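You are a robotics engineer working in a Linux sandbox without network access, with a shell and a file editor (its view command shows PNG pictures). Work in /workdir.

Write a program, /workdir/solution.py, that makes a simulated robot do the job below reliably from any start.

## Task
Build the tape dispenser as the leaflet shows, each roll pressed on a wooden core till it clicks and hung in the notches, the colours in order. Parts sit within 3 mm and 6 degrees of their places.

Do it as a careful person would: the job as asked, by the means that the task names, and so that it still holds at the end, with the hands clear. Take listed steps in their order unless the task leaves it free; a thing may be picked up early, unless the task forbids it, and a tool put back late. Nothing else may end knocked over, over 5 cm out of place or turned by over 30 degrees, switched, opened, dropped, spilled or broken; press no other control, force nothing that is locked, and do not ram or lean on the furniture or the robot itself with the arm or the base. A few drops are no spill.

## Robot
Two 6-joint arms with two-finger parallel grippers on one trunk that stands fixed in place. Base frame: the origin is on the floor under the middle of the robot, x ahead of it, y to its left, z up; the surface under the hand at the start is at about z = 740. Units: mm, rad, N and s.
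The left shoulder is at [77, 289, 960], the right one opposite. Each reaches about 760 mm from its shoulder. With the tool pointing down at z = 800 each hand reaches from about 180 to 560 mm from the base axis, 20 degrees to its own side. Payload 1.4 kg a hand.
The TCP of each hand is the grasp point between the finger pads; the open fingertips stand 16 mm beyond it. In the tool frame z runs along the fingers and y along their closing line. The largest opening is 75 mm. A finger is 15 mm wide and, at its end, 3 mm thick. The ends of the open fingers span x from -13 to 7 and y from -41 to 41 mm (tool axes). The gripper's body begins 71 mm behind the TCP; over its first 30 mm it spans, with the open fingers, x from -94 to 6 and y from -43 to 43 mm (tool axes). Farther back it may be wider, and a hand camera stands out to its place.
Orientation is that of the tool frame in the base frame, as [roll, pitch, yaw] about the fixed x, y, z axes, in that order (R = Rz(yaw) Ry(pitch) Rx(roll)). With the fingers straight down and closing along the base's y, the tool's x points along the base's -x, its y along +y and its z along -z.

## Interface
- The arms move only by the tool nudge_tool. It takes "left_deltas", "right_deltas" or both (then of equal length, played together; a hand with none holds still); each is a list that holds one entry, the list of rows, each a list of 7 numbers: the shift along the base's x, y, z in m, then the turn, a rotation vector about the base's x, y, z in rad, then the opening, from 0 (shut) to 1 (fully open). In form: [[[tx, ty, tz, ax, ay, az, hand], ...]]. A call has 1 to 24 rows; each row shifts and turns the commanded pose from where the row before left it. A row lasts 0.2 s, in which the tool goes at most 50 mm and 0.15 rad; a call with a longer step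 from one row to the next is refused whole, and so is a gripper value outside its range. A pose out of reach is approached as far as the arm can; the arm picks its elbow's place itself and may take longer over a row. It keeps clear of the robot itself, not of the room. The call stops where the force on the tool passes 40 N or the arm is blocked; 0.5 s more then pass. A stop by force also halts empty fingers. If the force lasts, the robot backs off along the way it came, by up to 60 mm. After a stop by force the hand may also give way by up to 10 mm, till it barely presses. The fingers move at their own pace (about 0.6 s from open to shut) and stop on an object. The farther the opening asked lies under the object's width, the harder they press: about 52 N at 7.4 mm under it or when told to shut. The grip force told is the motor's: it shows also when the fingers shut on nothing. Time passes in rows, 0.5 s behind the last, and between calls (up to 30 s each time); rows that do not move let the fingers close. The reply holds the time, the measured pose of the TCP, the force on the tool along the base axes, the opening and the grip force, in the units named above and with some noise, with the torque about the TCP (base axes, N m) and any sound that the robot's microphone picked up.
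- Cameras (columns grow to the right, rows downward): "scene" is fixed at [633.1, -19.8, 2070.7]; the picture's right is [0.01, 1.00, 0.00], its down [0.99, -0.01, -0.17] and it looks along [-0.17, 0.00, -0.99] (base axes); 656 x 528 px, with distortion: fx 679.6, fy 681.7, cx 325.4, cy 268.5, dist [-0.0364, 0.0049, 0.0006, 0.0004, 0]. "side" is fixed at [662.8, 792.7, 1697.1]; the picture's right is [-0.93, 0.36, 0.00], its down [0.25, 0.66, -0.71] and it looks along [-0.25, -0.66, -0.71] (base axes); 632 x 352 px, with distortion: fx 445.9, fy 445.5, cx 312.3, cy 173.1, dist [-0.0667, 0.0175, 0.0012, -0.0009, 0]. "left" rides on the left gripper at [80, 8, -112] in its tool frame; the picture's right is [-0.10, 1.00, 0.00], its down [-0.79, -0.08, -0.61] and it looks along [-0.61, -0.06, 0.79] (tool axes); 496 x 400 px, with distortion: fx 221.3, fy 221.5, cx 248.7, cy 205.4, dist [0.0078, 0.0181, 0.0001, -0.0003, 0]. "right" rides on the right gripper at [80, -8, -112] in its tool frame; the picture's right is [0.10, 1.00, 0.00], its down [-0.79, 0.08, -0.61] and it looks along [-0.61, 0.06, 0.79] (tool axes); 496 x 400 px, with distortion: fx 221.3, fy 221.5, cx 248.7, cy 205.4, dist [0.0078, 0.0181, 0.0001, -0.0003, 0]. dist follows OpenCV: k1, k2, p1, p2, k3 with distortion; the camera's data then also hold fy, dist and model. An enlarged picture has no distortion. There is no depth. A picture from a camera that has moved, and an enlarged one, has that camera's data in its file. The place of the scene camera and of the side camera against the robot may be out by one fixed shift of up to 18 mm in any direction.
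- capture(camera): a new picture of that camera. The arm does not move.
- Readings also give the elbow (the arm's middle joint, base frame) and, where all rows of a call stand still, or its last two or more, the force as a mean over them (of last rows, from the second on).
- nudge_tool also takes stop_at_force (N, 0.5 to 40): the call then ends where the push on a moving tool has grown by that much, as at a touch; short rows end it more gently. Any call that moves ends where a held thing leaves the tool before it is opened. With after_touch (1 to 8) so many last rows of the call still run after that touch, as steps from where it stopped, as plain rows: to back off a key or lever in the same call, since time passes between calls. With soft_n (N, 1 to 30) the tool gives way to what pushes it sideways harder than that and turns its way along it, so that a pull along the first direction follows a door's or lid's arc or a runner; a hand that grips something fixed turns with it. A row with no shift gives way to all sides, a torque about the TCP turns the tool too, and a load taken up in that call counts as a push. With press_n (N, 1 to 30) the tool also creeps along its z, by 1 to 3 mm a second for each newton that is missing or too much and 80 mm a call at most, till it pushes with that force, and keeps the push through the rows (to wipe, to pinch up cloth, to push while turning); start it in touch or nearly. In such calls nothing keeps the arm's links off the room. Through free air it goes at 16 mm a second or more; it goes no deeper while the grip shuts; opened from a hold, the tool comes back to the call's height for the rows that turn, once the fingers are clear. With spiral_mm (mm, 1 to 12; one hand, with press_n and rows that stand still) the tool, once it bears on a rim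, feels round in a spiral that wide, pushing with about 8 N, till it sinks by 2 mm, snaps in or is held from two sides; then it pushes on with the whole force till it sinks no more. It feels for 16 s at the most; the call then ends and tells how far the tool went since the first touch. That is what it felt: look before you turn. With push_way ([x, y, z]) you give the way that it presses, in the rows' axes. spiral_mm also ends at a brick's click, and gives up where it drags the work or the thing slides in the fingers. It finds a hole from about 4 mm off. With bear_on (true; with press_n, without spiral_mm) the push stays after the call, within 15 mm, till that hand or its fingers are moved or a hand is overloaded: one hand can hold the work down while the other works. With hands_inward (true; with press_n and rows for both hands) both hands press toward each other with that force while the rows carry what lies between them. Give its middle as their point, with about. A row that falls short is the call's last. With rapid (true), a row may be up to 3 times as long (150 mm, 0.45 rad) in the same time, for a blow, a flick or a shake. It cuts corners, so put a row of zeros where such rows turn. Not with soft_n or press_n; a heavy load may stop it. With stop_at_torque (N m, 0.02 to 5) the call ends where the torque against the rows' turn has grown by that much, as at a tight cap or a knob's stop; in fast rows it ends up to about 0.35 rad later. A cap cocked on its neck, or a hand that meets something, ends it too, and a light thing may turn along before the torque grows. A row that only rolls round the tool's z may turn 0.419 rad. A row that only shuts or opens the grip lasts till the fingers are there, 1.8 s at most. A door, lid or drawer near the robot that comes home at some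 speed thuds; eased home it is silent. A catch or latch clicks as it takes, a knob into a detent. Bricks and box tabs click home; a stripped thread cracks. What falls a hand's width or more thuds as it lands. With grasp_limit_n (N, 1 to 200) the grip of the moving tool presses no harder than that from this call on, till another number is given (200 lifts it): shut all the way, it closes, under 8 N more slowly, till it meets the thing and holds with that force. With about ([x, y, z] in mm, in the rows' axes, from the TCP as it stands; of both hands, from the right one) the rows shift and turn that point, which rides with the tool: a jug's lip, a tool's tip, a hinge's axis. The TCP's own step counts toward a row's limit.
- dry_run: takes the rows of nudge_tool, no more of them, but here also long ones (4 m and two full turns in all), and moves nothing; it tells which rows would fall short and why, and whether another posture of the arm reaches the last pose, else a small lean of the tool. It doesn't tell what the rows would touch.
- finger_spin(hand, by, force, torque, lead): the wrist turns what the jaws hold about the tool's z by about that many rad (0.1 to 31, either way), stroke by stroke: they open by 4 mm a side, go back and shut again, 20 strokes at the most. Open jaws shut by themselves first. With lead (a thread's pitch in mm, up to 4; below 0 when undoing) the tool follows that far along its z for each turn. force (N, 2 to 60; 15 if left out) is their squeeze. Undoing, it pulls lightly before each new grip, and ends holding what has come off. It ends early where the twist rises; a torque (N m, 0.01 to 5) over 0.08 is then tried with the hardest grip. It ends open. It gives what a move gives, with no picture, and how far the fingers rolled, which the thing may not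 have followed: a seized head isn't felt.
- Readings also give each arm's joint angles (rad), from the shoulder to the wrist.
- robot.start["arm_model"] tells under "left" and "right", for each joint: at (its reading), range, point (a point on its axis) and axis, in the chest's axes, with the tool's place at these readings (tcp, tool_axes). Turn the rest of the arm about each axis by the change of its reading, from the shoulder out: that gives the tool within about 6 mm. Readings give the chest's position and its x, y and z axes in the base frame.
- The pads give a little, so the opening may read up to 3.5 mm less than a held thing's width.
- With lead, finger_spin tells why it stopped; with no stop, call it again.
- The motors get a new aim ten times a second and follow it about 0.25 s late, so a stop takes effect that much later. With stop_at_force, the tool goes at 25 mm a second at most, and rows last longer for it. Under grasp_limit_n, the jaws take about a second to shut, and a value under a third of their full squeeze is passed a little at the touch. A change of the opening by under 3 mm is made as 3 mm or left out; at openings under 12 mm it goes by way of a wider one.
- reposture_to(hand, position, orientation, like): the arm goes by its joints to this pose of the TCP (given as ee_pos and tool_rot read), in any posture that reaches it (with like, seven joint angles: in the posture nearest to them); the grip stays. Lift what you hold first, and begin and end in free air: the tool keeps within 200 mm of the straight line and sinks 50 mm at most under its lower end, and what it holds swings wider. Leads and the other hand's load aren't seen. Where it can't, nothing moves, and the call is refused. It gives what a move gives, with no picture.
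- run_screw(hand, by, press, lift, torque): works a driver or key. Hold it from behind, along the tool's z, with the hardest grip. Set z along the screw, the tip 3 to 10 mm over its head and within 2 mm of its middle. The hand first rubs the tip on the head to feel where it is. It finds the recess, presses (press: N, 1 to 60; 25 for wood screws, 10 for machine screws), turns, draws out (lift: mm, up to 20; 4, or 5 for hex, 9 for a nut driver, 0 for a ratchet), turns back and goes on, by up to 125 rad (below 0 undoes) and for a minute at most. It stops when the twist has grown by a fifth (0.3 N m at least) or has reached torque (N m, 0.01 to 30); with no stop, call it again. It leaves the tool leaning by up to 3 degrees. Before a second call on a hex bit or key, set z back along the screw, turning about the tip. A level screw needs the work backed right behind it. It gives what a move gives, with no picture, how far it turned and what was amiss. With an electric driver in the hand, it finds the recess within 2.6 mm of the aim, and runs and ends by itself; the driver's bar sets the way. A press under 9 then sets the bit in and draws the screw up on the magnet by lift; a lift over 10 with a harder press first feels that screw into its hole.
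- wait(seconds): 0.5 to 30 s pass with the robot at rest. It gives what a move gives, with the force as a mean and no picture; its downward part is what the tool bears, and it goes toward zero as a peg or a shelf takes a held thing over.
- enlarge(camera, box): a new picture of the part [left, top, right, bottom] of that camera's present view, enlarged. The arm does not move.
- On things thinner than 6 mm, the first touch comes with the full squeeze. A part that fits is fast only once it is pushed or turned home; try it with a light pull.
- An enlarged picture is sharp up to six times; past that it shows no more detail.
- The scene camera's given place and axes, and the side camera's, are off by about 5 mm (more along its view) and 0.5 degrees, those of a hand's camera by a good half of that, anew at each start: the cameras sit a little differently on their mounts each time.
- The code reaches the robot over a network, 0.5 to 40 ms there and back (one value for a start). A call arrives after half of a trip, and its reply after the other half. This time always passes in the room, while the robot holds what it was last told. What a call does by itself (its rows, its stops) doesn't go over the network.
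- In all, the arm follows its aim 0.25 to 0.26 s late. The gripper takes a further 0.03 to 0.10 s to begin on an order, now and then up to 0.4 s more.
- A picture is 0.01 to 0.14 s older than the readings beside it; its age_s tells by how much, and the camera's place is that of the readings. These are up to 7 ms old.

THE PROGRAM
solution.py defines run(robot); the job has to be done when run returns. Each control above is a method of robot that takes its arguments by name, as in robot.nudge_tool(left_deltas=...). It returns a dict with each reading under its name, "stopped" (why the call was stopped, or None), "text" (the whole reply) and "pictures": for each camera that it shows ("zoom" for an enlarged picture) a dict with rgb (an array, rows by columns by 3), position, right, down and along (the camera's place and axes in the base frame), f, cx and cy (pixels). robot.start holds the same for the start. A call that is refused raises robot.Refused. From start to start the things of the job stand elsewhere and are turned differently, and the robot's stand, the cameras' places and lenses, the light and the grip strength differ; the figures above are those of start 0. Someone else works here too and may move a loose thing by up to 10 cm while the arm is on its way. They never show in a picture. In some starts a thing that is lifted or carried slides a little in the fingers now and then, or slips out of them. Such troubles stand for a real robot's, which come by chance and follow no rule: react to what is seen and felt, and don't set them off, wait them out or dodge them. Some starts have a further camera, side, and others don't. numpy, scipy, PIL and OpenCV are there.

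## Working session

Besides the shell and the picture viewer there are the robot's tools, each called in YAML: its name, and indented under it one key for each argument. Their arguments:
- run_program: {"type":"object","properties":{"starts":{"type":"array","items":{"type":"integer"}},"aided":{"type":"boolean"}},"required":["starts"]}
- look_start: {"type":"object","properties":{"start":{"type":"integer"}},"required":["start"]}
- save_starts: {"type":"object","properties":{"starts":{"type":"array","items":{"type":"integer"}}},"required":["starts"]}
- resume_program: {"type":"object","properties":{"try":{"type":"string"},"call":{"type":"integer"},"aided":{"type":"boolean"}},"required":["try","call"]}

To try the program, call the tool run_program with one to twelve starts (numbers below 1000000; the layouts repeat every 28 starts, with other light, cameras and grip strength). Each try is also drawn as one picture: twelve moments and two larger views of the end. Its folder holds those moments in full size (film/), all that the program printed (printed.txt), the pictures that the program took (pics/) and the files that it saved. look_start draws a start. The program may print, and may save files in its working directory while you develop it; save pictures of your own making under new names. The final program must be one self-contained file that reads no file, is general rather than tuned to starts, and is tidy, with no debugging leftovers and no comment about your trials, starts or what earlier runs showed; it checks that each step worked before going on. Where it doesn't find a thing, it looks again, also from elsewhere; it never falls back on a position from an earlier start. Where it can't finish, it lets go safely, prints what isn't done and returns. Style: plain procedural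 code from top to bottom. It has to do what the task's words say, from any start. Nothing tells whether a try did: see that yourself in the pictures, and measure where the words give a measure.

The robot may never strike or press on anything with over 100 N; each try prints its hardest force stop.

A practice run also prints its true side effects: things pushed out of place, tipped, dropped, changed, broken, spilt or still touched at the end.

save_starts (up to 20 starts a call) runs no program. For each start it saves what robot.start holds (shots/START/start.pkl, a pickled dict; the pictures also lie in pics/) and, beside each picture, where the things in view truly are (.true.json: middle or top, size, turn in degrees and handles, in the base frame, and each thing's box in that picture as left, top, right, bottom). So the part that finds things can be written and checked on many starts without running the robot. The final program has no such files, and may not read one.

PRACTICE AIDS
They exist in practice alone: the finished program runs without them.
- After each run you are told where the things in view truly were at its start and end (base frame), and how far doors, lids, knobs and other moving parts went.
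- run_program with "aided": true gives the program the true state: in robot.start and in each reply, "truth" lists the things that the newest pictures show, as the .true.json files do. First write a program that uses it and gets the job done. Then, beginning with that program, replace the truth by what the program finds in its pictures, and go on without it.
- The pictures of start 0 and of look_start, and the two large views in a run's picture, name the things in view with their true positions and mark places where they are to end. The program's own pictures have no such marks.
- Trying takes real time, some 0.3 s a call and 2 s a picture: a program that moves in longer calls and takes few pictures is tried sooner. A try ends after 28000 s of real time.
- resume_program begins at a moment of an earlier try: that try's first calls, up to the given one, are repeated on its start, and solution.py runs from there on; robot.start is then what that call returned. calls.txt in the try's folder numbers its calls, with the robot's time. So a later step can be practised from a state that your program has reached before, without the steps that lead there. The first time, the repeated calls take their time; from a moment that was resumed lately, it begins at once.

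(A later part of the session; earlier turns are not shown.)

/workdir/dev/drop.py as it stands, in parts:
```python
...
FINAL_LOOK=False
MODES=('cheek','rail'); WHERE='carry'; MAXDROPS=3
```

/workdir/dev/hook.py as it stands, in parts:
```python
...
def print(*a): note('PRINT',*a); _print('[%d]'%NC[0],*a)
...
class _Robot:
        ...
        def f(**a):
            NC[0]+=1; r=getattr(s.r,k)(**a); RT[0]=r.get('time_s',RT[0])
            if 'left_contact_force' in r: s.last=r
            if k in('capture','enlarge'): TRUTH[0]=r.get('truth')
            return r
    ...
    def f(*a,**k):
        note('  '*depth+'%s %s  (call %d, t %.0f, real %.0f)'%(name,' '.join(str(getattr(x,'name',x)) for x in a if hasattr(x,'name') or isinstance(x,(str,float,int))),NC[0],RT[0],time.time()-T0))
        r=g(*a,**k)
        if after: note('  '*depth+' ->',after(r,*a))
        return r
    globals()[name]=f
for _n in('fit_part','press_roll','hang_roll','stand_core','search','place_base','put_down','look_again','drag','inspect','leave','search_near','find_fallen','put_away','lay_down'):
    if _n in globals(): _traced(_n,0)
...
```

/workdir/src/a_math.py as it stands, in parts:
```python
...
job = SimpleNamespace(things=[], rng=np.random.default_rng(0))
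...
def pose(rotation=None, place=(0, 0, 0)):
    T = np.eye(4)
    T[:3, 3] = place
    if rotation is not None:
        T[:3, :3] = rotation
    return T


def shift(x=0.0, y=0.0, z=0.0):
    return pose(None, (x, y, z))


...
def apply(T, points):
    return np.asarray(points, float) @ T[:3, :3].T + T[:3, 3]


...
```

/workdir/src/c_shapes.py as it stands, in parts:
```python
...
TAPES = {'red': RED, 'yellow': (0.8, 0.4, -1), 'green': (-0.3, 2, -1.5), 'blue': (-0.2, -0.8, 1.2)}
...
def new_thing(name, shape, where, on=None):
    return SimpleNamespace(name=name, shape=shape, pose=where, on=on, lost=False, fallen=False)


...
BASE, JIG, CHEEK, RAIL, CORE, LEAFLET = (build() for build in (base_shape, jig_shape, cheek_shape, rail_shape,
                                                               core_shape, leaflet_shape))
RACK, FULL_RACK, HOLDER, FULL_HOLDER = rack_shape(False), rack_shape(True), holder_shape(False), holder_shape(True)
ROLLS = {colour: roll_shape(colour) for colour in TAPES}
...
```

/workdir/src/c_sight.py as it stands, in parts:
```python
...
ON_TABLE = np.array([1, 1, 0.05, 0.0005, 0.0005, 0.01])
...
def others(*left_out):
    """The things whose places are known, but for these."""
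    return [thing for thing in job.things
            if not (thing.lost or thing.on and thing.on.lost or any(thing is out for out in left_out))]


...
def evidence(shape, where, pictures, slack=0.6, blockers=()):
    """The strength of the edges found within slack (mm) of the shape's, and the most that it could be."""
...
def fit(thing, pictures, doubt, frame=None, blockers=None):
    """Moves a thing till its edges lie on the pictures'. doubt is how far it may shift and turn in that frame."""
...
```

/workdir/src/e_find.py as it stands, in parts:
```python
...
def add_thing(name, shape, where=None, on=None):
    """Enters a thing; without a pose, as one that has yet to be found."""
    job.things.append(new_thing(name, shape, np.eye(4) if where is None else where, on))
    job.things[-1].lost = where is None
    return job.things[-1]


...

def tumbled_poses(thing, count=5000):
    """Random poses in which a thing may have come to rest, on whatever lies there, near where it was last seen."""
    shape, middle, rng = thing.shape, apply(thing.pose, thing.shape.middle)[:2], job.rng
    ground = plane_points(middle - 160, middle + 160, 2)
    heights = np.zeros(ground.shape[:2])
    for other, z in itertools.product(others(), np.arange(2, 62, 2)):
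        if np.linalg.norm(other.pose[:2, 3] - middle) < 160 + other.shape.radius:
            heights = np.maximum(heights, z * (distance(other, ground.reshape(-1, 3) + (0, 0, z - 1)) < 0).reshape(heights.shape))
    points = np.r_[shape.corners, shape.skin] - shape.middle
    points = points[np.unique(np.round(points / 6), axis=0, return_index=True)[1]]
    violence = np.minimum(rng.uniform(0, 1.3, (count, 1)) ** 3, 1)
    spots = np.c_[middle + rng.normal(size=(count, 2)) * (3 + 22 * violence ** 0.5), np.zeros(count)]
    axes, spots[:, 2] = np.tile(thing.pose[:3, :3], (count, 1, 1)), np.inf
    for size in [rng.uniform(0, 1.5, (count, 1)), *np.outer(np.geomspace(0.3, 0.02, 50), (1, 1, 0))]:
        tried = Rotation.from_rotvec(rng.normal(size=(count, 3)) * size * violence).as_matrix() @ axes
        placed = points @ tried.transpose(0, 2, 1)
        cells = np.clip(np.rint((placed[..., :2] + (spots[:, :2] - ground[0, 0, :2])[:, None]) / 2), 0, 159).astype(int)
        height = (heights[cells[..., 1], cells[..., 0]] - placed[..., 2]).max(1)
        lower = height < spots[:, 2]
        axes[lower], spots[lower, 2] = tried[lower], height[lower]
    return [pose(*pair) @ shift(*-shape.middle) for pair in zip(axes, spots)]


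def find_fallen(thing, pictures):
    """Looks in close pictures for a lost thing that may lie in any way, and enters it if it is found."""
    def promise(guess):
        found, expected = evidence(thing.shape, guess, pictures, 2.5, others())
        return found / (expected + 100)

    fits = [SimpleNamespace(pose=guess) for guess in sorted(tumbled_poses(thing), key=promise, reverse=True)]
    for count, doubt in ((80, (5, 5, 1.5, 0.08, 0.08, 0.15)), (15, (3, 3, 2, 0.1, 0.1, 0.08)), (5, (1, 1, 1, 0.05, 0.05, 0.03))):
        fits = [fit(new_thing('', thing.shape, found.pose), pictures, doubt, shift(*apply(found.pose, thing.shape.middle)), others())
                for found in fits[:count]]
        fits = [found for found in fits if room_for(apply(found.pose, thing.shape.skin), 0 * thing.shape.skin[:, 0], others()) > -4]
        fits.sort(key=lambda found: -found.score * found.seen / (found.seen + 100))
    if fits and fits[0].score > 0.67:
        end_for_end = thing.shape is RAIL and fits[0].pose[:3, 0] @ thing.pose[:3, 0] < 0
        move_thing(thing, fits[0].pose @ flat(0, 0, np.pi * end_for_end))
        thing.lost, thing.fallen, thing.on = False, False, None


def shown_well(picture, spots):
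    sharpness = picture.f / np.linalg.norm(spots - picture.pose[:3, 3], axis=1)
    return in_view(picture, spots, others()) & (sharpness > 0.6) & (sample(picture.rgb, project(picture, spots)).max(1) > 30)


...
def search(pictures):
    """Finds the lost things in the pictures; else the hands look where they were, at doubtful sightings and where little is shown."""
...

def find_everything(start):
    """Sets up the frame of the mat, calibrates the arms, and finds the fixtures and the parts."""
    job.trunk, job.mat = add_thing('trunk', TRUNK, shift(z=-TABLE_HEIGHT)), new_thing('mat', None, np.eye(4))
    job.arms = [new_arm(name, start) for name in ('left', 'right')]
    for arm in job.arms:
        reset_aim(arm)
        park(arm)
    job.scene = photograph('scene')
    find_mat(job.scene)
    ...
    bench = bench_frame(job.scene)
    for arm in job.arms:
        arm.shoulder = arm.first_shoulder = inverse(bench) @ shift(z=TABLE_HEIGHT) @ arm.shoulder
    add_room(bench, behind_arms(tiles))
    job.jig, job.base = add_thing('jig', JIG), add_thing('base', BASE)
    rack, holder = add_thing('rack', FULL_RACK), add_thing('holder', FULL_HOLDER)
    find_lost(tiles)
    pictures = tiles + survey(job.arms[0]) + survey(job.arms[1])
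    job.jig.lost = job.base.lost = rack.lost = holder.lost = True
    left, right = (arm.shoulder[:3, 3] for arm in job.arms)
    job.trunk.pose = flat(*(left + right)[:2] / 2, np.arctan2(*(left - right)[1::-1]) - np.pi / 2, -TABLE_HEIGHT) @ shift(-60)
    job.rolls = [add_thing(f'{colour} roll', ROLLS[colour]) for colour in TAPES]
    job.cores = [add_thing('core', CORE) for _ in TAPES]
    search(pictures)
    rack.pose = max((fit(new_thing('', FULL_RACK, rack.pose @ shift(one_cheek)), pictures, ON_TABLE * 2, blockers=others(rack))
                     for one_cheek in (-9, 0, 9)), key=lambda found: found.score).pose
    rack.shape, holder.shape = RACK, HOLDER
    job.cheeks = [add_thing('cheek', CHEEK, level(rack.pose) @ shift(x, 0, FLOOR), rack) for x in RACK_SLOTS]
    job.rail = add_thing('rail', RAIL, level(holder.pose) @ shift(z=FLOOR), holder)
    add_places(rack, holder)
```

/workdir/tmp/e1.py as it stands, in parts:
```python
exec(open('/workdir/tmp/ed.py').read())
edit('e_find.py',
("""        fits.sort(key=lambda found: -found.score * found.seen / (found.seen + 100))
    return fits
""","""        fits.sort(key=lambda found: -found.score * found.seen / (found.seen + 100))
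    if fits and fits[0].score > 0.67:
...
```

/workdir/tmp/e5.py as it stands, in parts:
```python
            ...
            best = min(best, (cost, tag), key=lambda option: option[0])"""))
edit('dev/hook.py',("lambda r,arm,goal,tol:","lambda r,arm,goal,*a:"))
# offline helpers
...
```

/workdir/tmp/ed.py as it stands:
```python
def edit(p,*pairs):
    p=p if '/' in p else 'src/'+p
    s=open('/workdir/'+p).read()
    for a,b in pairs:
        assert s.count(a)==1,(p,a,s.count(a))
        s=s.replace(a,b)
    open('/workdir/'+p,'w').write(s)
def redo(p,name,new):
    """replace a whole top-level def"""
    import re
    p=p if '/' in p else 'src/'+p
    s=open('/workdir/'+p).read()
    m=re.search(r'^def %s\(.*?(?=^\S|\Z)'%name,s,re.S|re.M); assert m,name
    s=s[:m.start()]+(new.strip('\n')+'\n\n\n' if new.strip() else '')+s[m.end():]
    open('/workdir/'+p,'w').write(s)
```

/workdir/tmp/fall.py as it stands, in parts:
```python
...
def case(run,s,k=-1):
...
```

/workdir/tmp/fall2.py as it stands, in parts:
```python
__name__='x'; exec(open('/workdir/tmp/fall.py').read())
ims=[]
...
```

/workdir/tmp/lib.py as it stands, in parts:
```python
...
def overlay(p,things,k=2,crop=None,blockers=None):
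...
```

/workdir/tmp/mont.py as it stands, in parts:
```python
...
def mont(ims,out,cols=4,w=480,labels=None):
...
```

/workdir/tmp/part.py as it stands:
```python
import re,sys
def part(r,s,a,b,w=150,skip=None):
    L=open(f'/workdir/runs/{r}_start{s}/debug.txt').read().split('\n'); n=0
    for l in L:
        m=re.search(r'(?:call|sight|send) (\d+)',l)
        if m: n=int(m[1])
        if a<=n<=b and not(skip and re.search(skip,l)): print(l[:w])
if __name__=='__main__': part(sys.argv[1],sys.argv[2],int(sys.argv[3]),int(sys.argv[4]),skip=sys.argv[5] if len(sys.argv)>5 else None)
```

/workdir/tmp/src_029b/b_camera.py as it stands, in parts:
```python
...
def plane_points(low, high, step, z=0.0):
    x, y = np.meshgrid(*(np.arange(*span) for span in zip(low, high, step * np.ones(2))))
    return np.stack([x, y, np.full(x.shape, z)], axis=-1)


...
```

```bash
cd /workdir && python - <<'E'
exec(open('/workdir/tmp/ed.py').read())
edit('e_find.py',("""    job.jig.lost = job.base.lost = rack.lost = holder.lost = True
    left, right""","""    left, right"""),
("""    job.rolls = [add_thing(f'{colour} roll', ROLLS[colour]) for colour in TAPES]
    job.cores = [add_thing('core', CORE) for _ in TAPES]
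    search(pictures)
    rack.pose = max((fit(new_thing('', FULL_RACK, rack.pose @ shift(one_cheek)), pictures, ON_TABLE * 2, blockers=others(rack))
                     for one_cheek in (-9, 0, 9)), key=lambda found: found.score).pose
""","""    job.jig.lost = job.base.lost = rack.lost = holder.lost = True
    search(pictures)
    align_rack(rack, pictures)
    job.rolls = [add_thing(f'{colour} roll', ROLLS[colour]) for colour in TAPES]
    job.cores = [add_thing('core', CORE) for _ in TAPES]
    search(pictures)
"""),
("""def find_everything(start):""",'''def align_rack(rack, pictures):
    """The cheeks in the rack look much the same when it is shifted along their row; the ends of its tray decide."""
    def merit(found):
        strength, expected = evidence(RACK, found.pose, pictures, blockers=others(rack) + [new_thing('', FULL_RACK, found.pose)])
        return found.score + strength / (expected + 10)

    rack.pose = max((fit(new_thing('', FULL_RACK, rack.pose @ shift(along)), pictures, ON_TABLE * 2, blockers=others(rack))
                     for along in range(-36, 37, 9)), key=merit).pose


def find_everything(start):'''))
E
cat > tmp/fall3.py <<'E'
__name__='x'; exec(open('/workdir/tmp/fall.py').read())
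CASES=[(r,s,-1) for r,s in CASES]+[('034',261,0),('034',262,0),('034',263,1),('034',264,0),('034',264,1),('034',265,0),('034',265,1)]
src=open('src/e_find.py').read(); import re
src=re.search(r'^def find_fallen.*?(?=^\S)',src,re.S|re.M).group(0); exec(src[:src.index('    if fits and')]+'    return fits\n')
ims=[]
for i in sys.argv[2:]:
    c=CASES[int(i)]
    th,P,tr=case(*c); mid=apply(th.pose,th.shape.middle); spots=plane_points(mid[:2]-40,mid[:2]+41,20,15).reshape(-1,3)
    P=P[:3] if c[0]=='034' else [p for p in P if shown_well(p,spots).mean()>.6][:3]; t=time.time()
    F=find_fallen(th,P); print(i,c,len(P),tr[0].round(),tr[1],'%.0f s'%(time.time()-t),' ; '.join('%.2f/%d %s t%.0f'%(f.score,f.seen,(apply(f.pose,th.shape.middle)-tr[0]).round(),np.degrees(np.arccos(f.pose[2,2]))) for f in F[:5:2]),flush=True)
    t=new_thing('',th.shape,F[0].pose); ims.append(overlay(P[0],[t],2,t,others()))
mont(ims,sys.argv[1],4,400,sys.argv[2:])
E
export OMP_NUM_THREADS=1 OPENBLAS_NUM_THREADS=1; (python tmp/fall3.py tmp/a.png 9 10 11 12 & python tmp/fall3.py tmp/b.png 13 14 15 0; wait)
```

```text
13 ('034', 264, 1) 3 [203. 150.  29.] 4 113 s 0.67/937 [-1. -0.  0.] t4 ; 0.67/937 [-1. -0.  0.] t4 ; 0.67/939 [-0. -0.  0.] t4
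9 ('034', 261, 0) 3 [258. 145.  42.] 0 115 s 0.69/1007 [ 0. -0.  0.] t1 ; 0.68/1007 [ 0. -0.  0.] t1 ; 0.68/1013 [-0. -0.  0.] t0
14 ('034', 265, 0) 3 [340. 181.  43.] 0 121 s 0.75/1036 [ 0. -1. -1.] t0 ; 0.75/1036 [ 0. -1. -1.] t0 ; 0.75/1036 [ 0. -1. -1.] t0
10 ('034', 262, 0) 3 [295. 196.  43.] 0 121 s 0.62/790 [ 0. -0. -2.] t1 ; 0.62/790 [ 0. -0. -2.] t1 ; 0.62/790 [ 0. -0. -2.] t1
11 ('034', 263, 1) 3 [237. 169.  35.] 14 101 s 0.66/883 [ 0. -1. -2.] t16 ; 0.66/883 [ 0. -0. -2.] t16 ; 0.64/897 [ 0. -0. -0.] t13
15 ('034', 265, 1) 3 [246. 183.  43.] 0 110 s 0.71/1075 [-0. -0. -1.] t0 ; 0.71/1075 [-0. -0. -1.] t0 ; 0.71/1075 [-0. -0. -1.] t0
12 ('034', 264, 0) 3 [221. 136.  17.] 113 126 s 0.64/1223 [ 5. -1.  3.] t76 ; 0.64/1218 [ 6. -1.  2.] t77 ; 0.64/1227 [ 5. -1.  3.] t77
0 ('032', 228, -1) 3 [122. 209.  18.] 90 126 s 0.83/478 [ 0.  0. -0.] t90 ; 0.83/478 [ 0.  0. -0.] t90 ; 0.83/478 [ 0.  0. -0.] t90
```

```bash
cd /workdir && python - <<'E'
exec(open('/workdir/tmp/ed.py').read())
edit('e_find.py',("rng.uniform(0, 1.3, (count, 1)) ** 3","rng.uniform(0, 1.7, (count, 1)) ** 3"),("count=5000","count=6000"),
("""        fits.sort(key=lambda found: -found.score * found.seen / (found.seen + 100))
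    if fits and fits[0].score > 0.67:
""","""        fits.sort(key=lambda found: -merit(found) * found.seen / (found.seen + 100))
    if fits and merit(fits[0]) > 0.58:
"""),
("""        return found / (expected + 100)

""","""        return found / (expected + 100)

    def merit(found):
        return found.score - 0.1 * (found.pose[2, 2] < 0.9)

"""))
s=open('dev/drop.py').read()
s=s.replace("MODES=('cheek','rail'); WHERE='carry'; MAXDROPS=3","MODES=('spool',); WHERE='lift'; MAXDROPS=2")
open('dev/drop.py','w').write(s)
s=open('dev/hook.py').read()
s=s.replace(",'put_away','lay_down')",")")
open('dev/hook.py','w').write(s)
E
./mk.sh dev/hook.py
```

```text
(no output)
```

run_program:
  starts: [260,280,281,283,286,291,292,294,297,299,302,306]
  aided: true

```text
start 260: the program ran to its end; ended at 1044 s after 596 calls; force stops 0; side effects: none; picture: runs/035_start260/film.png
truly, at the start (base frame, mm): dispenser base middle [483.0, -88.0, 748.0], turned -135.0 degrees; notched cheek middle [694.0, 107.0, 772.0], turned -135.0 degrees; notched cheek middle [669.0, 82.0, 772.0], turned -135.0 degrees; notched cheek middle [643.0, 57.0, 772.0], turned -135.0 degrees; notched cheek middle [618.0, 31.0, 772.0], turned -135.0 degrees; notched cheek middle [593.0, 6.0, 772.0], turned -135.0 degrees; combed rail middle [555.0, 124.0, 757.0], turned -135.0 degrees; wooden core middle [340.0, -24.0, 754.0], turned -115.0 degrees; wooden core middle [386.0, 49.0, 754.0], turned -137.0 degrees; wooden core middle [286.0, -200.0, 756.0], turned 146.0 degrees; wooden core middle [467.0, 26.0, 754.0], turned 35.0 degrees; red tape roll middle [321.0, -359.0, 747.0], turned -178.0 degrees; yellow tape roll middle [438.0, 97.0, 747.0], turned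 161.0 degrees; green tape roll middle [206.0, -249.0, 747.0], turned -131.0 degrees; blue tape roll middle [281.0, -66.0, 747.0], turned -112.0 degrees; leaflet middle [628.0, -194.0, 873.0], turned -132.0 degrees
truly, at the end (base frame, mm): dispenser base middle [482.0, -88.0, 748.0], turned -135.0 degrees; notched cheek middle [523.0, -47.0, 774.0], turned -136.0 degrees; notched cheek middle [503.0, -67.0, 774.0], turned -135.0 degrees; notched cheek middle [482.0, -87.0, 774.0], turned -136.0 degrees; notched cheek middle [462.0, -107.0, 775.0], turned -135.0 degrees; notched cheek middle [441.0, -128.0, 775.0], turned -135.0 degrees; combed rail middle [459.0, -64.0, 786.0], turned -136.0 degrees; wooden core middle [522.0, -66.0, 786.0], turned 135.0 degrees; wooden core middle [501.0, -86.0, 786.0], turned -46.0 degrees; wooden core middle [460.0, -126.0, 786.0], turned 135.0 degrees; wooden core middle [481.0, -106.0, 786.0], turned 136.0 degrees; red tape roll middle [522.0, -66.0, 786.0], turned 135.0 degrees; yellow tape roll middle [501.0, -86.0, 786.0], turned 134.0 degrees; green tape roll middle [481.0, -106.0, 786.0], turned 136.0 degrees; blue tape roll middle [460.0, -126.0, 786.0], turned 135.0 degrees; green paper block middle [163.0, -451.0, 755.0], turned -136.0 degrees
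[513] mishap: the blue roll is not where it was
[596] the dispenser is built

start 280: the program ran to its end; ended at 1026 s after 580 calls; force stops 0; side effects: none; picture: runs/035_start280/film.png
truly, at the start (base frame, mm): dispenser base middle [426.0, -74.0, 748.0], turned -136.0 degrees; notched cheek middle [624.0, 107.0, 772.0], turned -135.0 degrees; notched cheek middle [598.0, 82.0, 772.0], turned -135.0 degrees; notched cheek middle [573.0, 57.0, 772.0], turned -135.0 degrees; notched cheek middle [547.0, 31.0, 772.0], turned -135.0 degrees; notched cheek middle [522.0, 6.0, 772.0], turned -135.0 degrees; combed rail middle [484.0, 124.0, 757.0], turned -135.0 degrees; wooden core middle [302.0, 24.0, 754.0], turned 118.0 degrees; wooden core middle [271.0, -331.0, 754.0], turned -2.0 degrees; wooden core middle [377.0, 44.0, 754.0], turned 98.0 degrees; wooden core middle [377.0, 135.0, 754.0], turned 51.0 degrees; red tape roll middle [368.0, -408.0, 747.0], turned 143.0 degrees; yellow tape roll middle [230.0, -55.0, 747.0], turned 105.0 degrees; green tape roll middle [205.0, -292.0, 747.0], turned -139.0 degrees; blue tape roll middle [187.0, -154.0, 747.0], turned -127.0 degrees; leaflet middle [558.0, -211.0, 873.0], turned -136.0 degrees
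truly, at the end (base frame, mm): dispenser base middle [425.0, -74.0, 748.0], turned -136.0 degrees; notched cheek middle [467.0, -34.0, 774.0], turned -136.0 degrees; notched cheek middle [446.0, -54.0, 774.0], turned -137.0 degrees; notched cheek middle [424.0, -73.0, 774.0], turned -137.0 degrees; notched cheek middle [404.0, -93.0, 775.0], turned -136.0 degrees; notched cheek middle [383.0, -114.0, 775.0], turned -137.0 degrees; combed rail middle [402.0, -50.0, 786.0], turned -137.0 degrees; wooden core middle [465.0, -53.0, 786.0], turned 134.0 degrees; wooden core middle [423.0, -92.0, 786.0], turned 134.0 degrees; wooden core middle [444.0, -72.0, 786.0], turned -47.0 degrees; wooden core middle [401.0, -113.0, 786.0], turned -47.0 degrees; red tape roll middle [465.0, -53.0, 786.0], turned 134.0 degrees; yellow tape roll middle [444.0, -72.0, 786.0], turned -47.0 degrees; green tape roll middle [423.0, -92.0, 786.0], turned 133.0 degrees; blue tape roll middle [401.0, -113.0, 786.0], turned 133.0 degrees; leaflet middle [71.0, -693.0, 873.0], turned -135.0 degrees
[580] the dispenser is built

start 281: the program ran to its end; ended at 914 s after 523 calls; force stops 0; side effects: none; picture: runs/035_start281/film.png
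truly, at the start (base frame, mm): dispenser base middle [491.0, -152.0, 748.0], turned -135.0 degrees; notched cheek middle [694.0, 37.0, 772.0], turned -135.0 degrees; notched cheek middle [669.0, 11.0, 772.0], turned -135.0 degrees; notched cheek middle [643.0, -14.0, 772.0], turned -135.0 degrees; notched cheek middle [618.0, -40.0, 772.0], turned -135.0 degrees; notched cheek middle [593.0, -65.0, 772.0], turned -135.0 degrees; combed rail middle [555.0, 53.0, 757.0], turned -135.0 degrees; wooden core middle [459.0, -419.0, 754.0], turned 142.0 degrees; wooden core middle [370.0, -339.0, 761.0], turned -135.0 degrees; wooden core middle [394.0, -121.0, 754.0], turned -136.0 degrees; wooden core middle [319.0, -288.0, 761.0], turned -135.0 degrees; red tape roll middle [322.0, -445.0, 747.0], turned -75.0 degrees; yellow tape roll middle [335.0, -82.0, 747.0], turned 62.0 degrees; green tape roll middle [255.0, -364.0, 747.0], turned -109.0 degrees; blue tape roll middle [431.0, -18.0, 747.0], turned -145.0 degrees; pink paper block middle [232.0, -475.0, 755.0], turned -136.0 degrees
truly, at the end (base frame, mm): dispenser base middle [491.0, -152.0, 748.0], turned -135.0 degrees; notched cheek middle [532.0, -111.0, 774.0], turned -135.0 degrees; notched cheek middle [512.0, -131.0, 774.0], turned -135.0 degrees; notched cheek middle [491.0, -151.0, 774.0], turned -135.0 degrees; notched cheek middle [471.0, -172.0, 774.0], turned -135.0 degrees; notched cheek middle [450.0, -192.0, 774.0], turned -135.0 degrees; combed rail middle [468.0, -128.0, 786.0], turned -135.0 degrees; wooden core middle [468.0, -190.0, 786.0], turned 135.0 degrees; wooden core middle [510.0, -150.0, 786.0], turned 135.0 degrees; wooden core middle [489.0, -171.0, 786.0], turned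 135.0 degrees; wooden core middle [531.0, -129.0, 786.0], turned 136.0 degrees; red tape roll middle [531.0, -129.0, 786.0], turned 136.0 degrees; yellow tape roll middle [510.0, -150.0, 786.0], turned -45.0 degrees; green tape roll middle [489.0, -171.0, 786.0], turned 135.0 degrees; blue tape roll middle [468.0, -190.0, 786.0], turned 135.0 degrees; pink paper block middle [232.0, -475.0, 755.0], turned -136.0 degrees
[523] the dispenser is built

start 283: the program ran to its end; ended at 1026 s after 605 calls; force stops 0; side effects: none; picture: runs/035_start283/film.png
truly, at the start (base frame, mm): dispenser base middle [497.0, -149.0, 748.0], turned -138.0 degrees; notched cheek middle [694.0, 37.0, 772.0], turned -135.0 degrees; notched cheek middle [669.0, 11.0, 772.0], turned -135.0 degrees; notched cheek middle [643.0, -14.0, 772.0], turned -135.0 degrees; notched cheek middle [618.0, -40.0, 772.0], turned -135.0 degrees; notched cheek middle [593.0, -65.0, 772.0], turned -135.0 degrees; combed rail middle [555.0, 53.0, 757.0], turned -135.0 degrees; wooden core middle [430.0, -453.0, 754.0], turned 8.0 degrees; wooden core middle [278.0, -150.0, 754.0], turned -42.0 degrees; wooden core middle [358.0, -129.0, 754.0], turned -78.0 degrees; wooden core middle [298.0, -82.0, 754.0], turned 162.0 degrees; red tape roll middle [301.0, -416.0, 747.0], turned 3.0 degrees; yellow tape roll middle [423.0, -20.0, 747.0], turned -98.0 degrees; green tape roll middle [261.0, -330.0, 747.0], turned -160.0 degrees; blue tape roll middle [221.0, -208.0, 747.0], turned -115.0 degrees; leaflet middle [623.0, -283.0, 873.0], turned -135.0 degrees
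truly, at the end (base frame, mm): dispenser base middle [475.0, -143.0, 748.0], turned -136.0 degrees; notched cheek middle [516.0, -102.0, 775.0], turned -136.0 degrees; notched cheek middle [495.0, -123.0, 774.0], turned -135.0 degrees; notched cheek middle [475.0, -143.0, 774.0], turned -136.0 degrees; notched cheek middle [454.0, -163.0, 775.0], turned -135.0 degrees; notched cheek middle [434.0, -184.0, 774.0], turned -136.0 degrees; combed rail middle [452.0, -120.0, 786.0], turned -135.0 degrees; wooden core middle [452.0, -182.0, 786.0], turned 134.0 degrees; wooden core middle [494.0, -141.0, 786.0], turned 132.0 degrees; wooden core middle [473.0, -162.0, 786.0], turned 135.0 degrees; wooden core middle [514.0, -121.0, 786.0], turned -45.0 degrees; red tape roll middle [514.0, -121.0, 786.0], turned -45.0 degrees; yellow tape roll middle [494.0, -141.0, 786.0], turned 132.0 degrees; green tape roll middle [473.0, -162.0, 786.0], turned 135.0 degrees; blue tape roll middle [452.0, -182.0, 786.0], turned 135.0 degrees; green paper block middle [163.0, -522.0, 755.0], turned -136.0 degrees
[605] the dispenser is built

start 286: the program ran to its end; ended at 1112 s after 652 calls; force stops 0; side effects: none; picture: runs/035_start286/film.png
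truly, at the start (base frame, mm): dispenser base middle [505.0, -60.0, 748.0], turned -90.0 degrees; notched cheek middle [515.0, 217.0, 772.0], turned -90.0 degrees; notched cheek middle [515.0, 181.0, 772.0], turned -90.0 degrees; notched cheek middle [515.0, 145.0, 772.0], turned -90.0 degrees; notched cheek middle [515.0, 109.0, 772.0], turned -90.0 degrees; notched cheek middle [515.0, 73.0, 772.0], turned -90.0 degrees; combed rail middle [405.0, 130.0, 757.0], turned -90.0 degrees; wooden core middle [462.0, -167.0, 756.0], turned -24.0 degrees; wooden core middle [356.0, -1.0, 754.0], turned -81.0 degrees; wooden core middle [331.0, 91.0, 754.0], turned -62.0 degrees; wooden core middle [518.0, -371.0, 754.0], turned 131.0 degrees; red tape roll middle [408.0, -83.0, 747.0], turned 84.0 degrees; yellow tape roll middle [373.0, -194.0, 747.0], turned -19.0 degrees; green tape roll middle [676.0, -376.0, 747.0], turned -156.0 degrees; blue tape roll middle [358.0, -273.0, 747.0], turned -125.0 degrees; leaflet middle [690.0, -63.0, 873.0], turned -89.0 degrees
truly, at the end (base frame, mm): dispenser base middle [505.0, -60.0, 748.0], turned -90.0 degrees; notched cheek middle [504.0, -2.0, 774.0], turned -90.0 degrees; notched cheek middle [504.0, -31.0, 774.0], turned -90.0 degrees; notched cheek middle [505.0, -60.0, 774.0], turned -90.0 degrees; notched cheek middle [504.0, -89.0, 775.0], turned -90.0 degrees; notched cheek middle [504.0, -118.0, 775.0], turned -90.0 degrees; combed rail middle [471.0, -60.0, 786.0], turned -90.0 degrees; wooden core middle [517.0, -103.0, 786.0], turned -1.0 degrees; wooden core middle [516.0, -16.0, 786.0], turned -180.0 degrees; wooden core middle [516.0, -74.0, 786.0], turned 180.0 degrees; wooden core middle [517.0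, -46.0, 786.0], turned -180.0 degrees; red tape roll middle [516.0, -16.0, 786.0], turned 0.0 degrees; yellow tape roll middle [517.0, -46.0, 786.0], turned 0.0 degrees; green tape roll middle [516.0, -74.0, 786.0], turned 180.0 degrees; blue tape roll middle [517.0, -103.0, 786.0], turned -3.0 degrees; front cover middle [397.0, -554.0, 755.0], turned -89.0 degrees
[236] mishap: the core is not where it was
[652] the dispenser is built

start 291: the program ran to its end; ended at 1066 s after 604 calls; force stops 0; side effects: none; picture: runs/035_start291/film.png
truly, at the start (base frame, mm): dispenser base middle [480.0, 83.0, 748.0], turned -126.0 degrees; notched cheek middle [730.0, 214.0, 772.0], turned -135.0 degrees; notched cheek middle [704.0, 188.0, 772.0], turned -135.0 degrees; notched cheek middle [679.0, 163.0, 772.0], turned -135.0 degrees; notched cheek middle [653.0, 137.0, 772.0], turned -135.0 degrees; notched cheek middle [628.0, 112.0, 772.0], turned -135.0 degrees; combed rail middle [590.0, 230.0, 757.0], turned -135.0 degrees; wooden core middle [332.0, -84.0, 756.0], turned 55.0 degrees; wooden core middle [533.0, -41.0, 754.0], turned 38.0 degrees; wooden core middle [543.0, 279.0, 754.0], turned 102.0 degrees; wooden core middle [470.0, -311.0, 754.0], turned 165.0 degrees; red tape roll middle [343.0, -222.0, 747.0], turned -160.0 degrees; yellow tape roll middle [384.0, 139.0, 747.0], turned -152.0 degrees; green tape roll middle [235.0, -139.0, 747.0], turned -160.0 degrees; blue tape roll middle [300.0, 3.0, 747.0], turned -157.0 degrees; pink paper block middle [268.0, -298.0, 755.0], turned -136.0 degrees
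truly, at the end (base frame, mm): dispenser base middle [480.0, 83.0, 748.0], turned -125.0 degrees; notched cheek middle [513.0, 130.0, 775.0], turned -126.0 degrees; notched cheek middle [496.0, 107.0, 774.0], turned -125.0 degrees; notched cheek middle [480.0, 83.0, 774.0], turned -125.0 degrees; notched cheek middle [463.0, 60.0, 774.0], turned -125.0 degrees; notched cheek middle [446.0, 36.0, 774.0], turned -125.0 degrees; combed rail middle [453.0, 102.0, 786.0], turned -125.0 degrees; wooden core middle [515.0, 112.0, 786.0], turned 145.0 degrees; wooden core middle [481.0, 64.0, 786.0], turned -35.0 degrees; wooden core middle [498.0, 87.0, 786.0], turned -34.0 degrees; wooden core middle [464.0, 40.0, 786.0], turned -35.0 degrees; red tape roll middle [515.0, 112.0, 786.0], turned -37.0 degrees; yellow tape roll middle [498.0, 87.0, 786.0], turned 146.0 degrees; green tape roll middle [481.0, 64.0, 786.0], turned -35.0 degrees; blue tape roll middle [464.0, 40.0, 786.0], turned -35.0 degrees; leaflet middle [177.0, -587.0, 873.0], turned -135.0 degrees
[372] mishap: the yellow roll cannot be handed over
[380] mishap: the yellow roll cannot be handed over
[604] the dispenser is built

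start 292: the program ran to its end; ended at 1242 s after 695 calls; force stops 0; side effects: none; picture: runs/035_start292/film.png
truly, at the start (base frame, mm): dispenser base middle [525.0, -12.0, 748.0], turned 43.0 degrees; notched cheek middle [565.0, 267.0, 772.0], turned -90.0 degrees; notched cheek middle [565.0, 231.0, 772.0], turned -90.0 degrees; notched cheek middle [565.0, 195.0, 772.0], turned -90.0 degrees; notched cheek middle [565.0, 159.0, 772.0], turned -90.0 degrees; notched cheek middle [565.0, 123.0, 772.0], turned -90.0 degrees; combed rail middle [455.0, 180.0, 757.0], turned -90.0 degrees; wooden core middle [393.0, -204.0, 754.0], turned 115.0 degrees; wooden core middle [706.0, -286.0, 754.0], turned -172.0 degrees; wooden core middle [529.0, -152.0, 761.0], turned -90.0 degrees; wooden core middle [380.0, -35.0, 754.0], turned 22.0 degrees; red tape roll middle [772.0, -339.0, 747.0], turned -87.0 degrees; yellow tape roll middle [385.0, 57.0, 747.0], turned 108.0 degrees; green tape roll middle [554.0, -335.0, 747.0], turned -96.0 degrees; blue tape roll middle [465.0, -145.0, 747.0], turned -89.0 degrees; front cover middle [447.0, -504.0, 755.0], turned -89.0 degrees
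truly, at the end (base frame, mm): dispenser base middle [497.0, 0.0, 748.0], turned -90.0 degrees; notched cheek middle [497.0, 58.0, 774.0], turned -90.0 degrees; notched cheek middle [497.0, 29.0, 774.0], turned -90.0 degrees; notched cheek middle [497.0, 0.0, 774.0], turned -90.0 degrees; notched cheek middle [497.0, -28.0, 774.0], turned -90.0 degrees; notched cheek middle [497.0, -57.0, 774.0], turned -90.0 degrees; combed rail middle [464.0, 1.0, 786.0], turned -90.0 degrees; wooden core middle [509.0, -15.0, 786.0], turned 0.0 degrees; wooden core middle [508.0, -43.0, 786.0], turned 180.0 degrees; wooden core middle [509.0, 44.0, 786.0], turned 0.0 degrees; wooden core middle [508.0, 15.0, 786.0], turned 0.0 degrees; red tape roll middle [509.0, 44.0, 786.0], turned 0.0 degrees; yellow tape roll middle [508.0, 15.0, 786.0], turned 180.0 degrees; green tape roll middle [509.0, -15.0, 786.0], turned 180.0 degrees; blue tape roll middle [508.0, -43.0, 786.0], turned 0.0 degrees
[97] mishap: the base is not in the right hand
[192] mishap: the cheek is not where it was
[323] mishap: the red roll is not where it was
[344] mishap: the red roll is not where it was
[695] the dispenser is built

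start 294: the program ran to its end; ended at 1195 s after 657 calls; force stops 0; side effects: none; picture: runs/035_start294/film.png
truly, at the start (base frame, mm): dispenser base middle [469.0, -54.0, 748.0], turned -7.0 degrees; notched cheek middle [694.0, 107.0, 772.0], turned -135.0 degrees; notched cheek middle [669.0, 82.0, 772.0], turned -135.0 degrees; notched cheek middle [643.0, 57.0, 772.0], turned -135.0 degrees; notched cheek middle [618.0, 31.0, 772.0], turned -135.0 degrees; notched cheek middle [593.0, 6.0, 772.0], turned -135.0 degrees; combed rail middle [555.0, 124.0, 757.0], turned -135.0 degrees; wooden core middle [272.0, -75.0, 754.0], turned 31.0 degrees; wooden core middle [318.0, -16.0, 754.0], turned 30.0 degrees; wooden core middle [435.0, -374.0, 754.0], turned 12.0 degrees; wooden core middle [355.0, -303.0, 756.0], turned 153.0 degrees; red tape roll middle [282.0, -342.0, 747.0], turned 128.0 degrees; yellow tape roll middle [407.0, 86.0, 747.0], turned -33.0 degrees; green tape roll middle [201.0, -206.0, 747.0], turned -118.0 degrees; blue tape roll middle [265.0, -159.0, 747.0], turned -128.0 degrees; pink paper block middle [232.0, -404.0, 755.0], turned -136.0 degrees
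truly, at the end (base frame, mm): dispenser base middle [462.0, -57.0, 748.0], turned -136.0 degrees; notched cheek middle [503.0, -17.0, 774.0], turned -136.0 degrees; notched cheek middle [483.0, -38.0, 774.0], turned -136.0 degrees; notched cheek middle [462.0, -58.0, 774.0], turned -136.0 degrees; notched cheek middle [441.0, -78.0, 774.0], turned -136.0 degrees; notched cheek middle [421.0, -98.0, 774.0], turned -136.0 degrees; combed rail middle [439.0, -34.0, 786.0], turned -136.0 degrees; wooden core middle [501.0, -36.0, 786.0], turned -46.0 degrees; wooden core middle [481.0, -57.0, 786.0], turned -46.0 degrees; wooden core middle [440.0, -96.0, 786.0], turned 135.0 degrees; wooden core middle [460.0, -77.0, 786.0], turned -46.0 degrees; red tape roll middle [501.0, -36.0, 786.0], turned 134.0 degrees; yellow tape roll middle [481.0, -57.0, 786.0], turned -46.0 degrees; green tape roll middle [460.0, -77.0, 786.0], turned 134.0 degrees; blue tape roll middle [440.0, -96.0, 786.0], turned 135.0 degrees; leaflet middle [142.0, -693.0, 873.0], turned -135.0 degrees
[657] the dispenser is built

start 297: the program ran to its end; ended at 995 s after 569 calls; force stops 0; side effects: none; picture: runs/035_start297/film.png
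truly, at the start (base frame, mm): dispenser base middle [401.0, -71.0, 748.0], turned -36.0 degrees; notched cheek middle [694.0, 37.0, 772.0], turned -135.0 degrees; notched cheek middle [669.0, 11.0, 772.0], turned -135.0 degrees; notched cheek middle [643.0, -14.0, 772.0], turned -135.0 degrees; notched cheek middle [618.0, -40.0, 772.0], turned -135.0 degrees; notched cheek middle [593.0, -65.0, 772.0], turned -135.0 degrees; combed rail middle [555.0, 53.0, 757.0], turned -135.0 degrees; wooden core middle [424.0, -285.0, 761.0], turned -135.0 degrees; wooden core middle [252.0, -386.0, 754.0], turned -59.0 degrees; wooden core middle [319.0, -158.0, 754.0], turned 158.0 degrees; wooden core middle [319.0, -288.0, 761.0], turned -135.0 degrees; red tape roll middle [404.0, -465.0, 747.0], turned -98.0 degrees; yellow tape roll middle [514.0, -157.0, 747.0], turned -36.0 degrees; green tape roll middle [195.0, -292.0, 747.0], turned -143.0 degrees; blue tape roll middle [453.0, 38.0, 747.0], turned 21.0 degrees; leaflet middle [623.0, -283.0, 873.0], turned -135.0 degrees
truly, at the end (base frame, mm): dispenser base middle [432.0, -101.0, 748.0], turned -136.0 degrees; notched cheek middle [474.0, -60.0, 774.0], turned -136.0 degrees; notched cheek middle [453.0, -80.0, 774.0], turned -136.0 degrees; notched cheek middle [432.0, -101.0, 774.0], turned -136.0 degrees; notched cheek middle [411.0, -120.0, 774.0], turned -136.0 degrees; notched cheek middle [391.0, -140.0, 774.0], turned -136.0 degrees; combed rail middle [409.0, -77.0, 786.0], turned -136.0 degrees; wooden core middle [451.0, -100.0, 786.0], turned 135.0 degrees; wooden core middle [409.0, -140.0, 786.0], turned -47.0 degrees; wooden core middle [430.0, -119.0, 786.0], turned -47.0 degrees; wooden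 core middle [472.0, -79.0, 786.0], turned 134.0 degrees; red tape roll middle [472.0, -79.0, 786.0], turned -46.0 degrees; yellow tape roll middle [451.0, -100.0, 786.0], turned 135.0 degrees; green tape roll middle [430.0, -119.0, 786.0], turned 133.0 degrees; blue tape roll middle [409.0, -140.0, 786.0], turned -47.0 degrees; green paper block middle [163.0, -522.0, 755.0], turned -136.0 degrees
[569] the dispenser is built

start 299: the program ran to its end; ended at 1153 s after 661 calls; force stops 0; side effects: none; picture: runs/035_start299/film.png
truly, at the start (base frame, mm): dispenser base middle [480.0, -57.0, 748.0], turned 122.0 degrees; notched cheek middle [694.0, 107.0, 772.0], turned -135.0 degrees; notched cheek middle [669.0, 82.0, 772.0], turned -135.0 degrees; notched cheek middle [643.0, 57.0, 772.0], turned -135.0 degrees; notched cheek middle [618.0, 31.0, 772.0], turned -135.0 degrees; notched cheek middle [593.0, 6.0, 772.0], turned -135.0 degrees; combed rail middle [555.0, 124.0, 757.0], turned -135.0 degrees; wooden core middle [346.0, 0.0, 754.0], turned -116.0 degrees; wooden core middle [313.0, -322.0, 754.0], turned -122.0 degrees; wooden core middle [414.0, -157.0, 756.0], turned 93.0 degrees; wooden core middle [319.0, -217.0, 761.0], turned -135.0 degrees; red tape roll middle [446.0, -397.0, 747.0], turned -70.0 degrees; yellow tape roll middle [324.0, -108.0, 747.0], turned -117.0 degrees; green tape roll middle [200.0, -239.0, 747.0], turned -135.0 degrees; blue tape roll middle [246.0, -143.0, 747.0], turned -135.0 degrees; leaflet middle [623.0, -213.0, 873.0], turned -135.0 degrees
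truly, at the end (base frame, mm): dispenser base middle [457.0, -34.0, 748.0], turned -136.0 degrees; notched cheek middle [499.0, 6.0, 774.0], turned -136.0 degrees; notched cheek middle [478.0, -14.0, 774.0], turned -136.0 degrees; notched cheek middle [457.0, -34.0, 774.0], turned -136.0 degrees; notched cheek middle [436.0, -54.0, 774.0], turned -136.0 degrees; notched cheek middle [415.0, -74.0, 774.0], turned -136.0 degrees; combed rail middle [434.0, -10.0, 786.0], turned -136.0 degrees; wooden core middle [454.0, -53.0, 786.0], turned 134.0 degrees; wooden core middle [475.0, -32.0, 786.0], turned 134.0 degrees; wooden core middle [433.0, -72.0, 786.0], turned -46.0 degrees; wooden core middle [496.0, -13.0, 786.0], turned 133.0 degrees; red tape roll middle [496.0, -13.0, 786.0], turned -46.0 degrees; yellow tape roll middle [475.0, -32.0, 786.0], turned 134.0 degrees; green tape roll middle [454.0, -53.0, 786.0], turned 134.0 degrees; blue tape roll middle [433.0, -72.0, 786.0], turned -46.0 degrees; green paper block middle [163.0, -451.0, 755.0], turned -136.0 degrees
[66] mishap: the base is not in the right hand
[661] the dispenser is built

start 302: the program ran to its end; ended at 984 s after 592 calls; force stops 0; side effects: none; picture: runs/035_start302/film.png
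truly, at the start (base frame, mm): dispenser base middle [495.0, -49.0, 748.0], turned 129.0 degrees; notched cheek middle [694.0, 108.0, 772.0], turned -135.0 degrees; notched cheek middle [669.0, 82.0, 772.0], turned -135.0 degrees; notched cheek middle [643.0, 57.0, 772.0], turned -135.0 degrees; notched cheek middle [618.0, 31.0, 772.0], turned -135.0 degrees; notched cheek middle [593.0, 6.0, 772.0], turned -135.0 degrees; combed rail middle [555.0, 124.0, 757.0], turned -135.0 degrees; wooden core middle [424.0, -214.0, 761.0], turned -135.0 degrees; wooden core middle [370.0, -268.0, 761.0], turned -135.0 degrees; wooden core middle [344.0, 2.0, 754.0], turned -1.0 degrees; wooden core middle [340.0, -93.0, 754.0], turned -36.0 degrees; red tape roll middle [334.0, -364.0, 747.0], turned -12.0 degrees; yellow tape roll middle [513.0, 188.0, 747.0], turned 114.0 degrees; green tape roll middle [188.0, -218.0, 747.0], turned -157.0 degrees; blue tape roll middle [265.0, -72.0, 747.0], turned -142.0 degrees; leaflet middle [623.0, -212.0, 873.0], turned -135.0 degrees
truly, at the end (base frame, mm): dispenser base middle [472.0, -51.0, 748.0], turned -136.0 degrees; notched cheek middle [513.0, -11.0, 774.0], turned -136.0 degrees; notched cheek middle [493.0, -31.0, 774.0], turned -136.0 degrees; notched cheek middle [472.0, -51.0, 774.0], turned -136.0 degrees; notched cheek middle [451.0, -71.0, 774.0], turned -136.0 degrees; notched cheek middle [430.0, -91.0, 774.0], turned -136.0 degrees; combed rail middle [449.0, -28.0, 786.0], turned -136.0 degrees; wooden core middle [512.0, -30.0, 786.0], turned 135.0 degrees; wooden core middle [491.0, -50.0, 786.0], turned -47.0 degrees; wooden core middle [470.0, -70.0, 786.0], turned 134.0 degrees; wooden core middle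 [450.0, -89.0, 786.0], turned 135.0 degrees; red tape roll middle [512.0, -30.0, 786.0], turned -44.0 degrees; yellow tape roll middle [491.0, -50.0, 786.0], turned 133.0 degrees; green tape roll middle [470.0, -70.0, 786.0], turned 134.0 degrees; blue tape roll middle [450.0, -89.0, 786.0], turned -45.0 degrees; green paper block middle [163.0, -451.0, 755.0], turned -136.0 degrees
[277] mishap: the red roll is not where it was
[592] the dispenser is built

start 306: the program ran to its end; ended at 1034 s after 583 calls; force stops 0; side effects: none; picture: runs/035_start306/film.png
truly, at the start (base frame, mm): dispenser base middle [448.0, -18.0, 748.0], turned -40.0 degrees; notched cheek middle [659.0, 143.0, 772.0], turned -135.0 degrees; notched cheek middle [634.0, 118.0, 772.0], turned -135.0 degrees; notched cheek middle [608.0, 92.0, 772.0], turned -135.0 degrees; notched cheek middle [583.0, 67.0, 772.0], turned -135.0 degrees; notched cheek middle [557.0, 41.0, 772.0], turned -135.0 degrees; combed rail middle [520.0, 159.0, 757.0], turned -135.0 degrees; wooden core middle [404.0, 133.0, 754.0], turned -130.0 degrees; wooden core middle [244.0, -218.0, 754.0], turned 104.0 degrees; wooden core middle [425.0, -129.0, 754.0], turned -148.0 degrees; wooden core middle [275.0, -126.0, 754.0], turned 158.0 degrees; red tape roll middle [285.0, -284.0, 747.0], turned -122.0 degrees; yellow tape roll middle [306.0, -59.0, 747.0], turned -132.0 degrees; green tape roll middle [331.0, -357.0, 747.0], turned -167.0 degrees; blue tape roll middle [269.0, 2.0, 747.0], turned -123.0 degrees; pink paper block middle [197.0, -369.0, 755.0], turned -136.0 degrees
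truly, at the end (base frame, mm): dispenser base middle [427.0, -4.0, 748.0], turned -135.0 degrees; notched cheek middle [468.0, 37.0, 774.0], turned -135.0 degrees; notched cheek middle [447.0, 17.0, 774.0], turned -135.0 degrees; notched cheek middle [427.0, -4.0, 774.0], turned -135.0 degrees; notched cheek middle [407.0, -24.0, 775.0], turned -135.0 degrees; notched cheek middle [386.0, -44.0, 774.0], turned -135.0 degrees; combed rail middle [404.0, 20.0, 786.0], turned -135.0 degrees; wooden core middle [425.0, -23.0, 786.0], turned -45.0 degrees; wooden core middle [445.0, -2.0, 786.0], turned -45.0 degrees; wooden core middle [466.0, 18.0, 786.0], turned 134.0 degrees; wooden core middle [404.0, -43.0, 786.0], turned 135.0 degrees; red tape roll middle [466.0, 18.0, 786.0], turned 134.0 degrees; yellow tape roll middle [445.0, -2.0, 786.0], turned 135.0 degrees; green tape roll middle [425.0, -23.0, 786.0], turned 135.0 degrees; blue tape roll middle [404.0, -43.0, 786.0], turned 136.0 degrees; leaflet middle [107.0, -658.0, 873.0], turned -135.0 degrees
[583] the dispenser is built
```

```bash
cd /workdir; cp -r src tmp/src_035; python tmp/part.py 035 292 74 98 'xxx' | cut -c1-220 | head -40; echo; python tmp/part.py 035 299 50 67 xxx | cut -c1-220 | head -30; python tmp/part.py 034 261 113 128 xxx | cut -c1-220 | tail -12
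```

```text
    sight 76 left n=1499 jump [0.3 -0.2 -0.5 | -0.0 0.1 -0.1] tcp [294.2 131.5  69.9] w 54.3
      fit base 0.83/711 [0.1 -0.5 0.0 | -0.1 0.0 -0.3] +- [0.1 0.2 0.1] ERR [ 0.14 -0.05  0.02] tilt 0/0.1
put_down base  (call 76, t 216, real 1177)
  pick base right  (call 76, t 216, real 1177)
    sight 82 right n=1083 jump [1.2 -0.7 -0.0 | 0.1 -0.2 -0.1] tcp [314.9 135.4  78.8] w 54.0
      fit base 0.87/720 [-0.1 -0.2 -0.1 | -0.0 -0.0 0.0] +- [0.1 0.1 0.1] ERR [ 0.38 -0.1  -0.07] tilt 0/0.1
      glide 20 q3 0.69 miss [1.9 -2.9 -4.0 | -0.6 -0.5 -0.2]
    sight 84 right n=1032 jump [-0.1 -0.1 0.1 | 0.0 -0.0 0.0] tcp [315.  131.6  54.5] w 54.0
      fit base 0.86/662 [-0.0 0.1 -0.1 | -0.0 -0.0 0.0] +- [0.1 0.1 0.1] ERR [ 0.26 -0.13 -0.13] tilt 0/0.1
      glide 50 q3 0.64 miss [3.9 -6.8 -15.8 | -1.8 -1.0 0.0]
    sight 94 right n=1138 jump [-0.0 -0.5 -0.1 | -0.1 0.0 0.0] tcp [316.3 127.8  61.6] w 46.2
      fit base 0.82/565 [0.0 -0.0 0.5 | 0.0 -0.0 0.0] +- [0.2 0.1 0.2] ERR [ 0.27  0.44 -0.01] tilt 2/2.0
      fit base 0.82/565 [0.0 -0.0 0.5 | 0.0 -0.0 0.0] +- [0.2 0.1 0.2] ERR [0.26 0.44 0.02] tilt 2/2.0
      hold [0.8 -0.0 0.8 | 0.0 0.1 0.0] ERR [ 0.27  0.44 -0.01] tilt 2/2.0 
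   -> tilt 29 w 46.2 in-hand [0.8 -0.0 0.8 | 0.0 0.1 0.0]
      send 97 TROUBLE w 0.0 ['stopped in row 3 (right hand): the held thing left the tool; the commanded pose is now the measured one'] tcp [306. 110.
PRINT mishap: the base is not in the right hand
look_again   (call 97, t 270, real 1214)

    sight 51 right n=1544 jump [-0.3 -0.5 -0.3 | -0.1 -0.1 -0.0] tcp [281.3 151.8 171.8] w 75.0
    sight 54 right n=879 jump [-0.1 -0.4 -0.8 | -0.0 0.0 0.0] tcp [479.  113.1 147.3] w 75.0
    sight 56 right n=1389 jump [-0.1 -0.2 -0.1 | 0.0 0.0 0.0] tcp [371.9 109.1 143.5] w 75.0
search   (call 56, t 150, real 236)
search   (call 56, t 150, real 700)
registered [0.56 0.61]
 -> None
fit_part cheek  (call 56, t 150, real 1060)
place_base   (call 56, t 150, real 1060)
put_down base  (call 56, t 150, real 1105)
  pick base right  (call 56, t 150, real 1105)
    sight 59 right n=1696 jump [0.3 -0.2 0.2 | 0.0 0.0 -0.0] tcp [309.2 143.2  77.9] w 54.0
      fit base 0.87/786 [-0.1 0.1 -0.1 | -0.0 0.0 -0.0] +- [0.1 0.1 0.1] ERR [ 0.02 -0.5  -0.14] tilt 0/0.1
    sight 61 right n=1576 jump [0.2 -0.1 -0.1 | -0.0 -0.0 -0.0] tcp [308.9 143.4  59.1] w 54.0
      fit base 0.86/741 [-0.1 -0.0 -0.0 | -0.0 0.0 0.0] +- [0.1 0.1 0.1] ERR [ 0.03 -0.45 -0.18] tilt 0/0.1
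      send 66 TROUBLE w 0.0 ['stopped in row 7 (right hand): the held thing left the tool; the commanded pose is now the measured one'] tcp [306. 144.
PRINT mishap: the base is not in the right hand
look_again   (call 66, t 193, real 1131)
put_away left  (call 113, t 273, real 497)
put_away right  (call 113, t 273, real 497)
  pick base left  (call 113, t 273, real 497)
    sight 121 left n=1434 jump [-0.1 -0.2 0.4 | 0.0 0.0 0.1] tcp [303.8 105.3  77.7] w 53.8
      fit base 0.81/812 [-0.0 -0.0 -0.0 | -0.0 -0.0 0.0] +- [0.1 0.1 0.1] ERR [ 0.58  0.11 -0.07] tilt 0/0.1
    sight 123 left n=1401 jump [0.1 -0.4 -0.3 | -0.1 -0.1 0.0] tcp [304.4 103.3  58.5] w 53.8
      fit base 0.78/763 [0.0 0.0 -0.0 | -0.0 -0.0 0.0] +- [0.1 0.1 0.1] ERR [ 0.62  0.13 -0.09] tilt 0/0.1
      send 128 TROUBLE w 0.0 ['stopped in row 6 (left hand): the held thing left the tool; the commanded pose is now the measured one'] tcp [305. 100.
PRINT mishap: the base is not in the left hand
put_away left  (call 128, t 338, real 522)
put_away right  (call 128, t 338, real 522)
look_again   (call 128, t 338, real 522)
```

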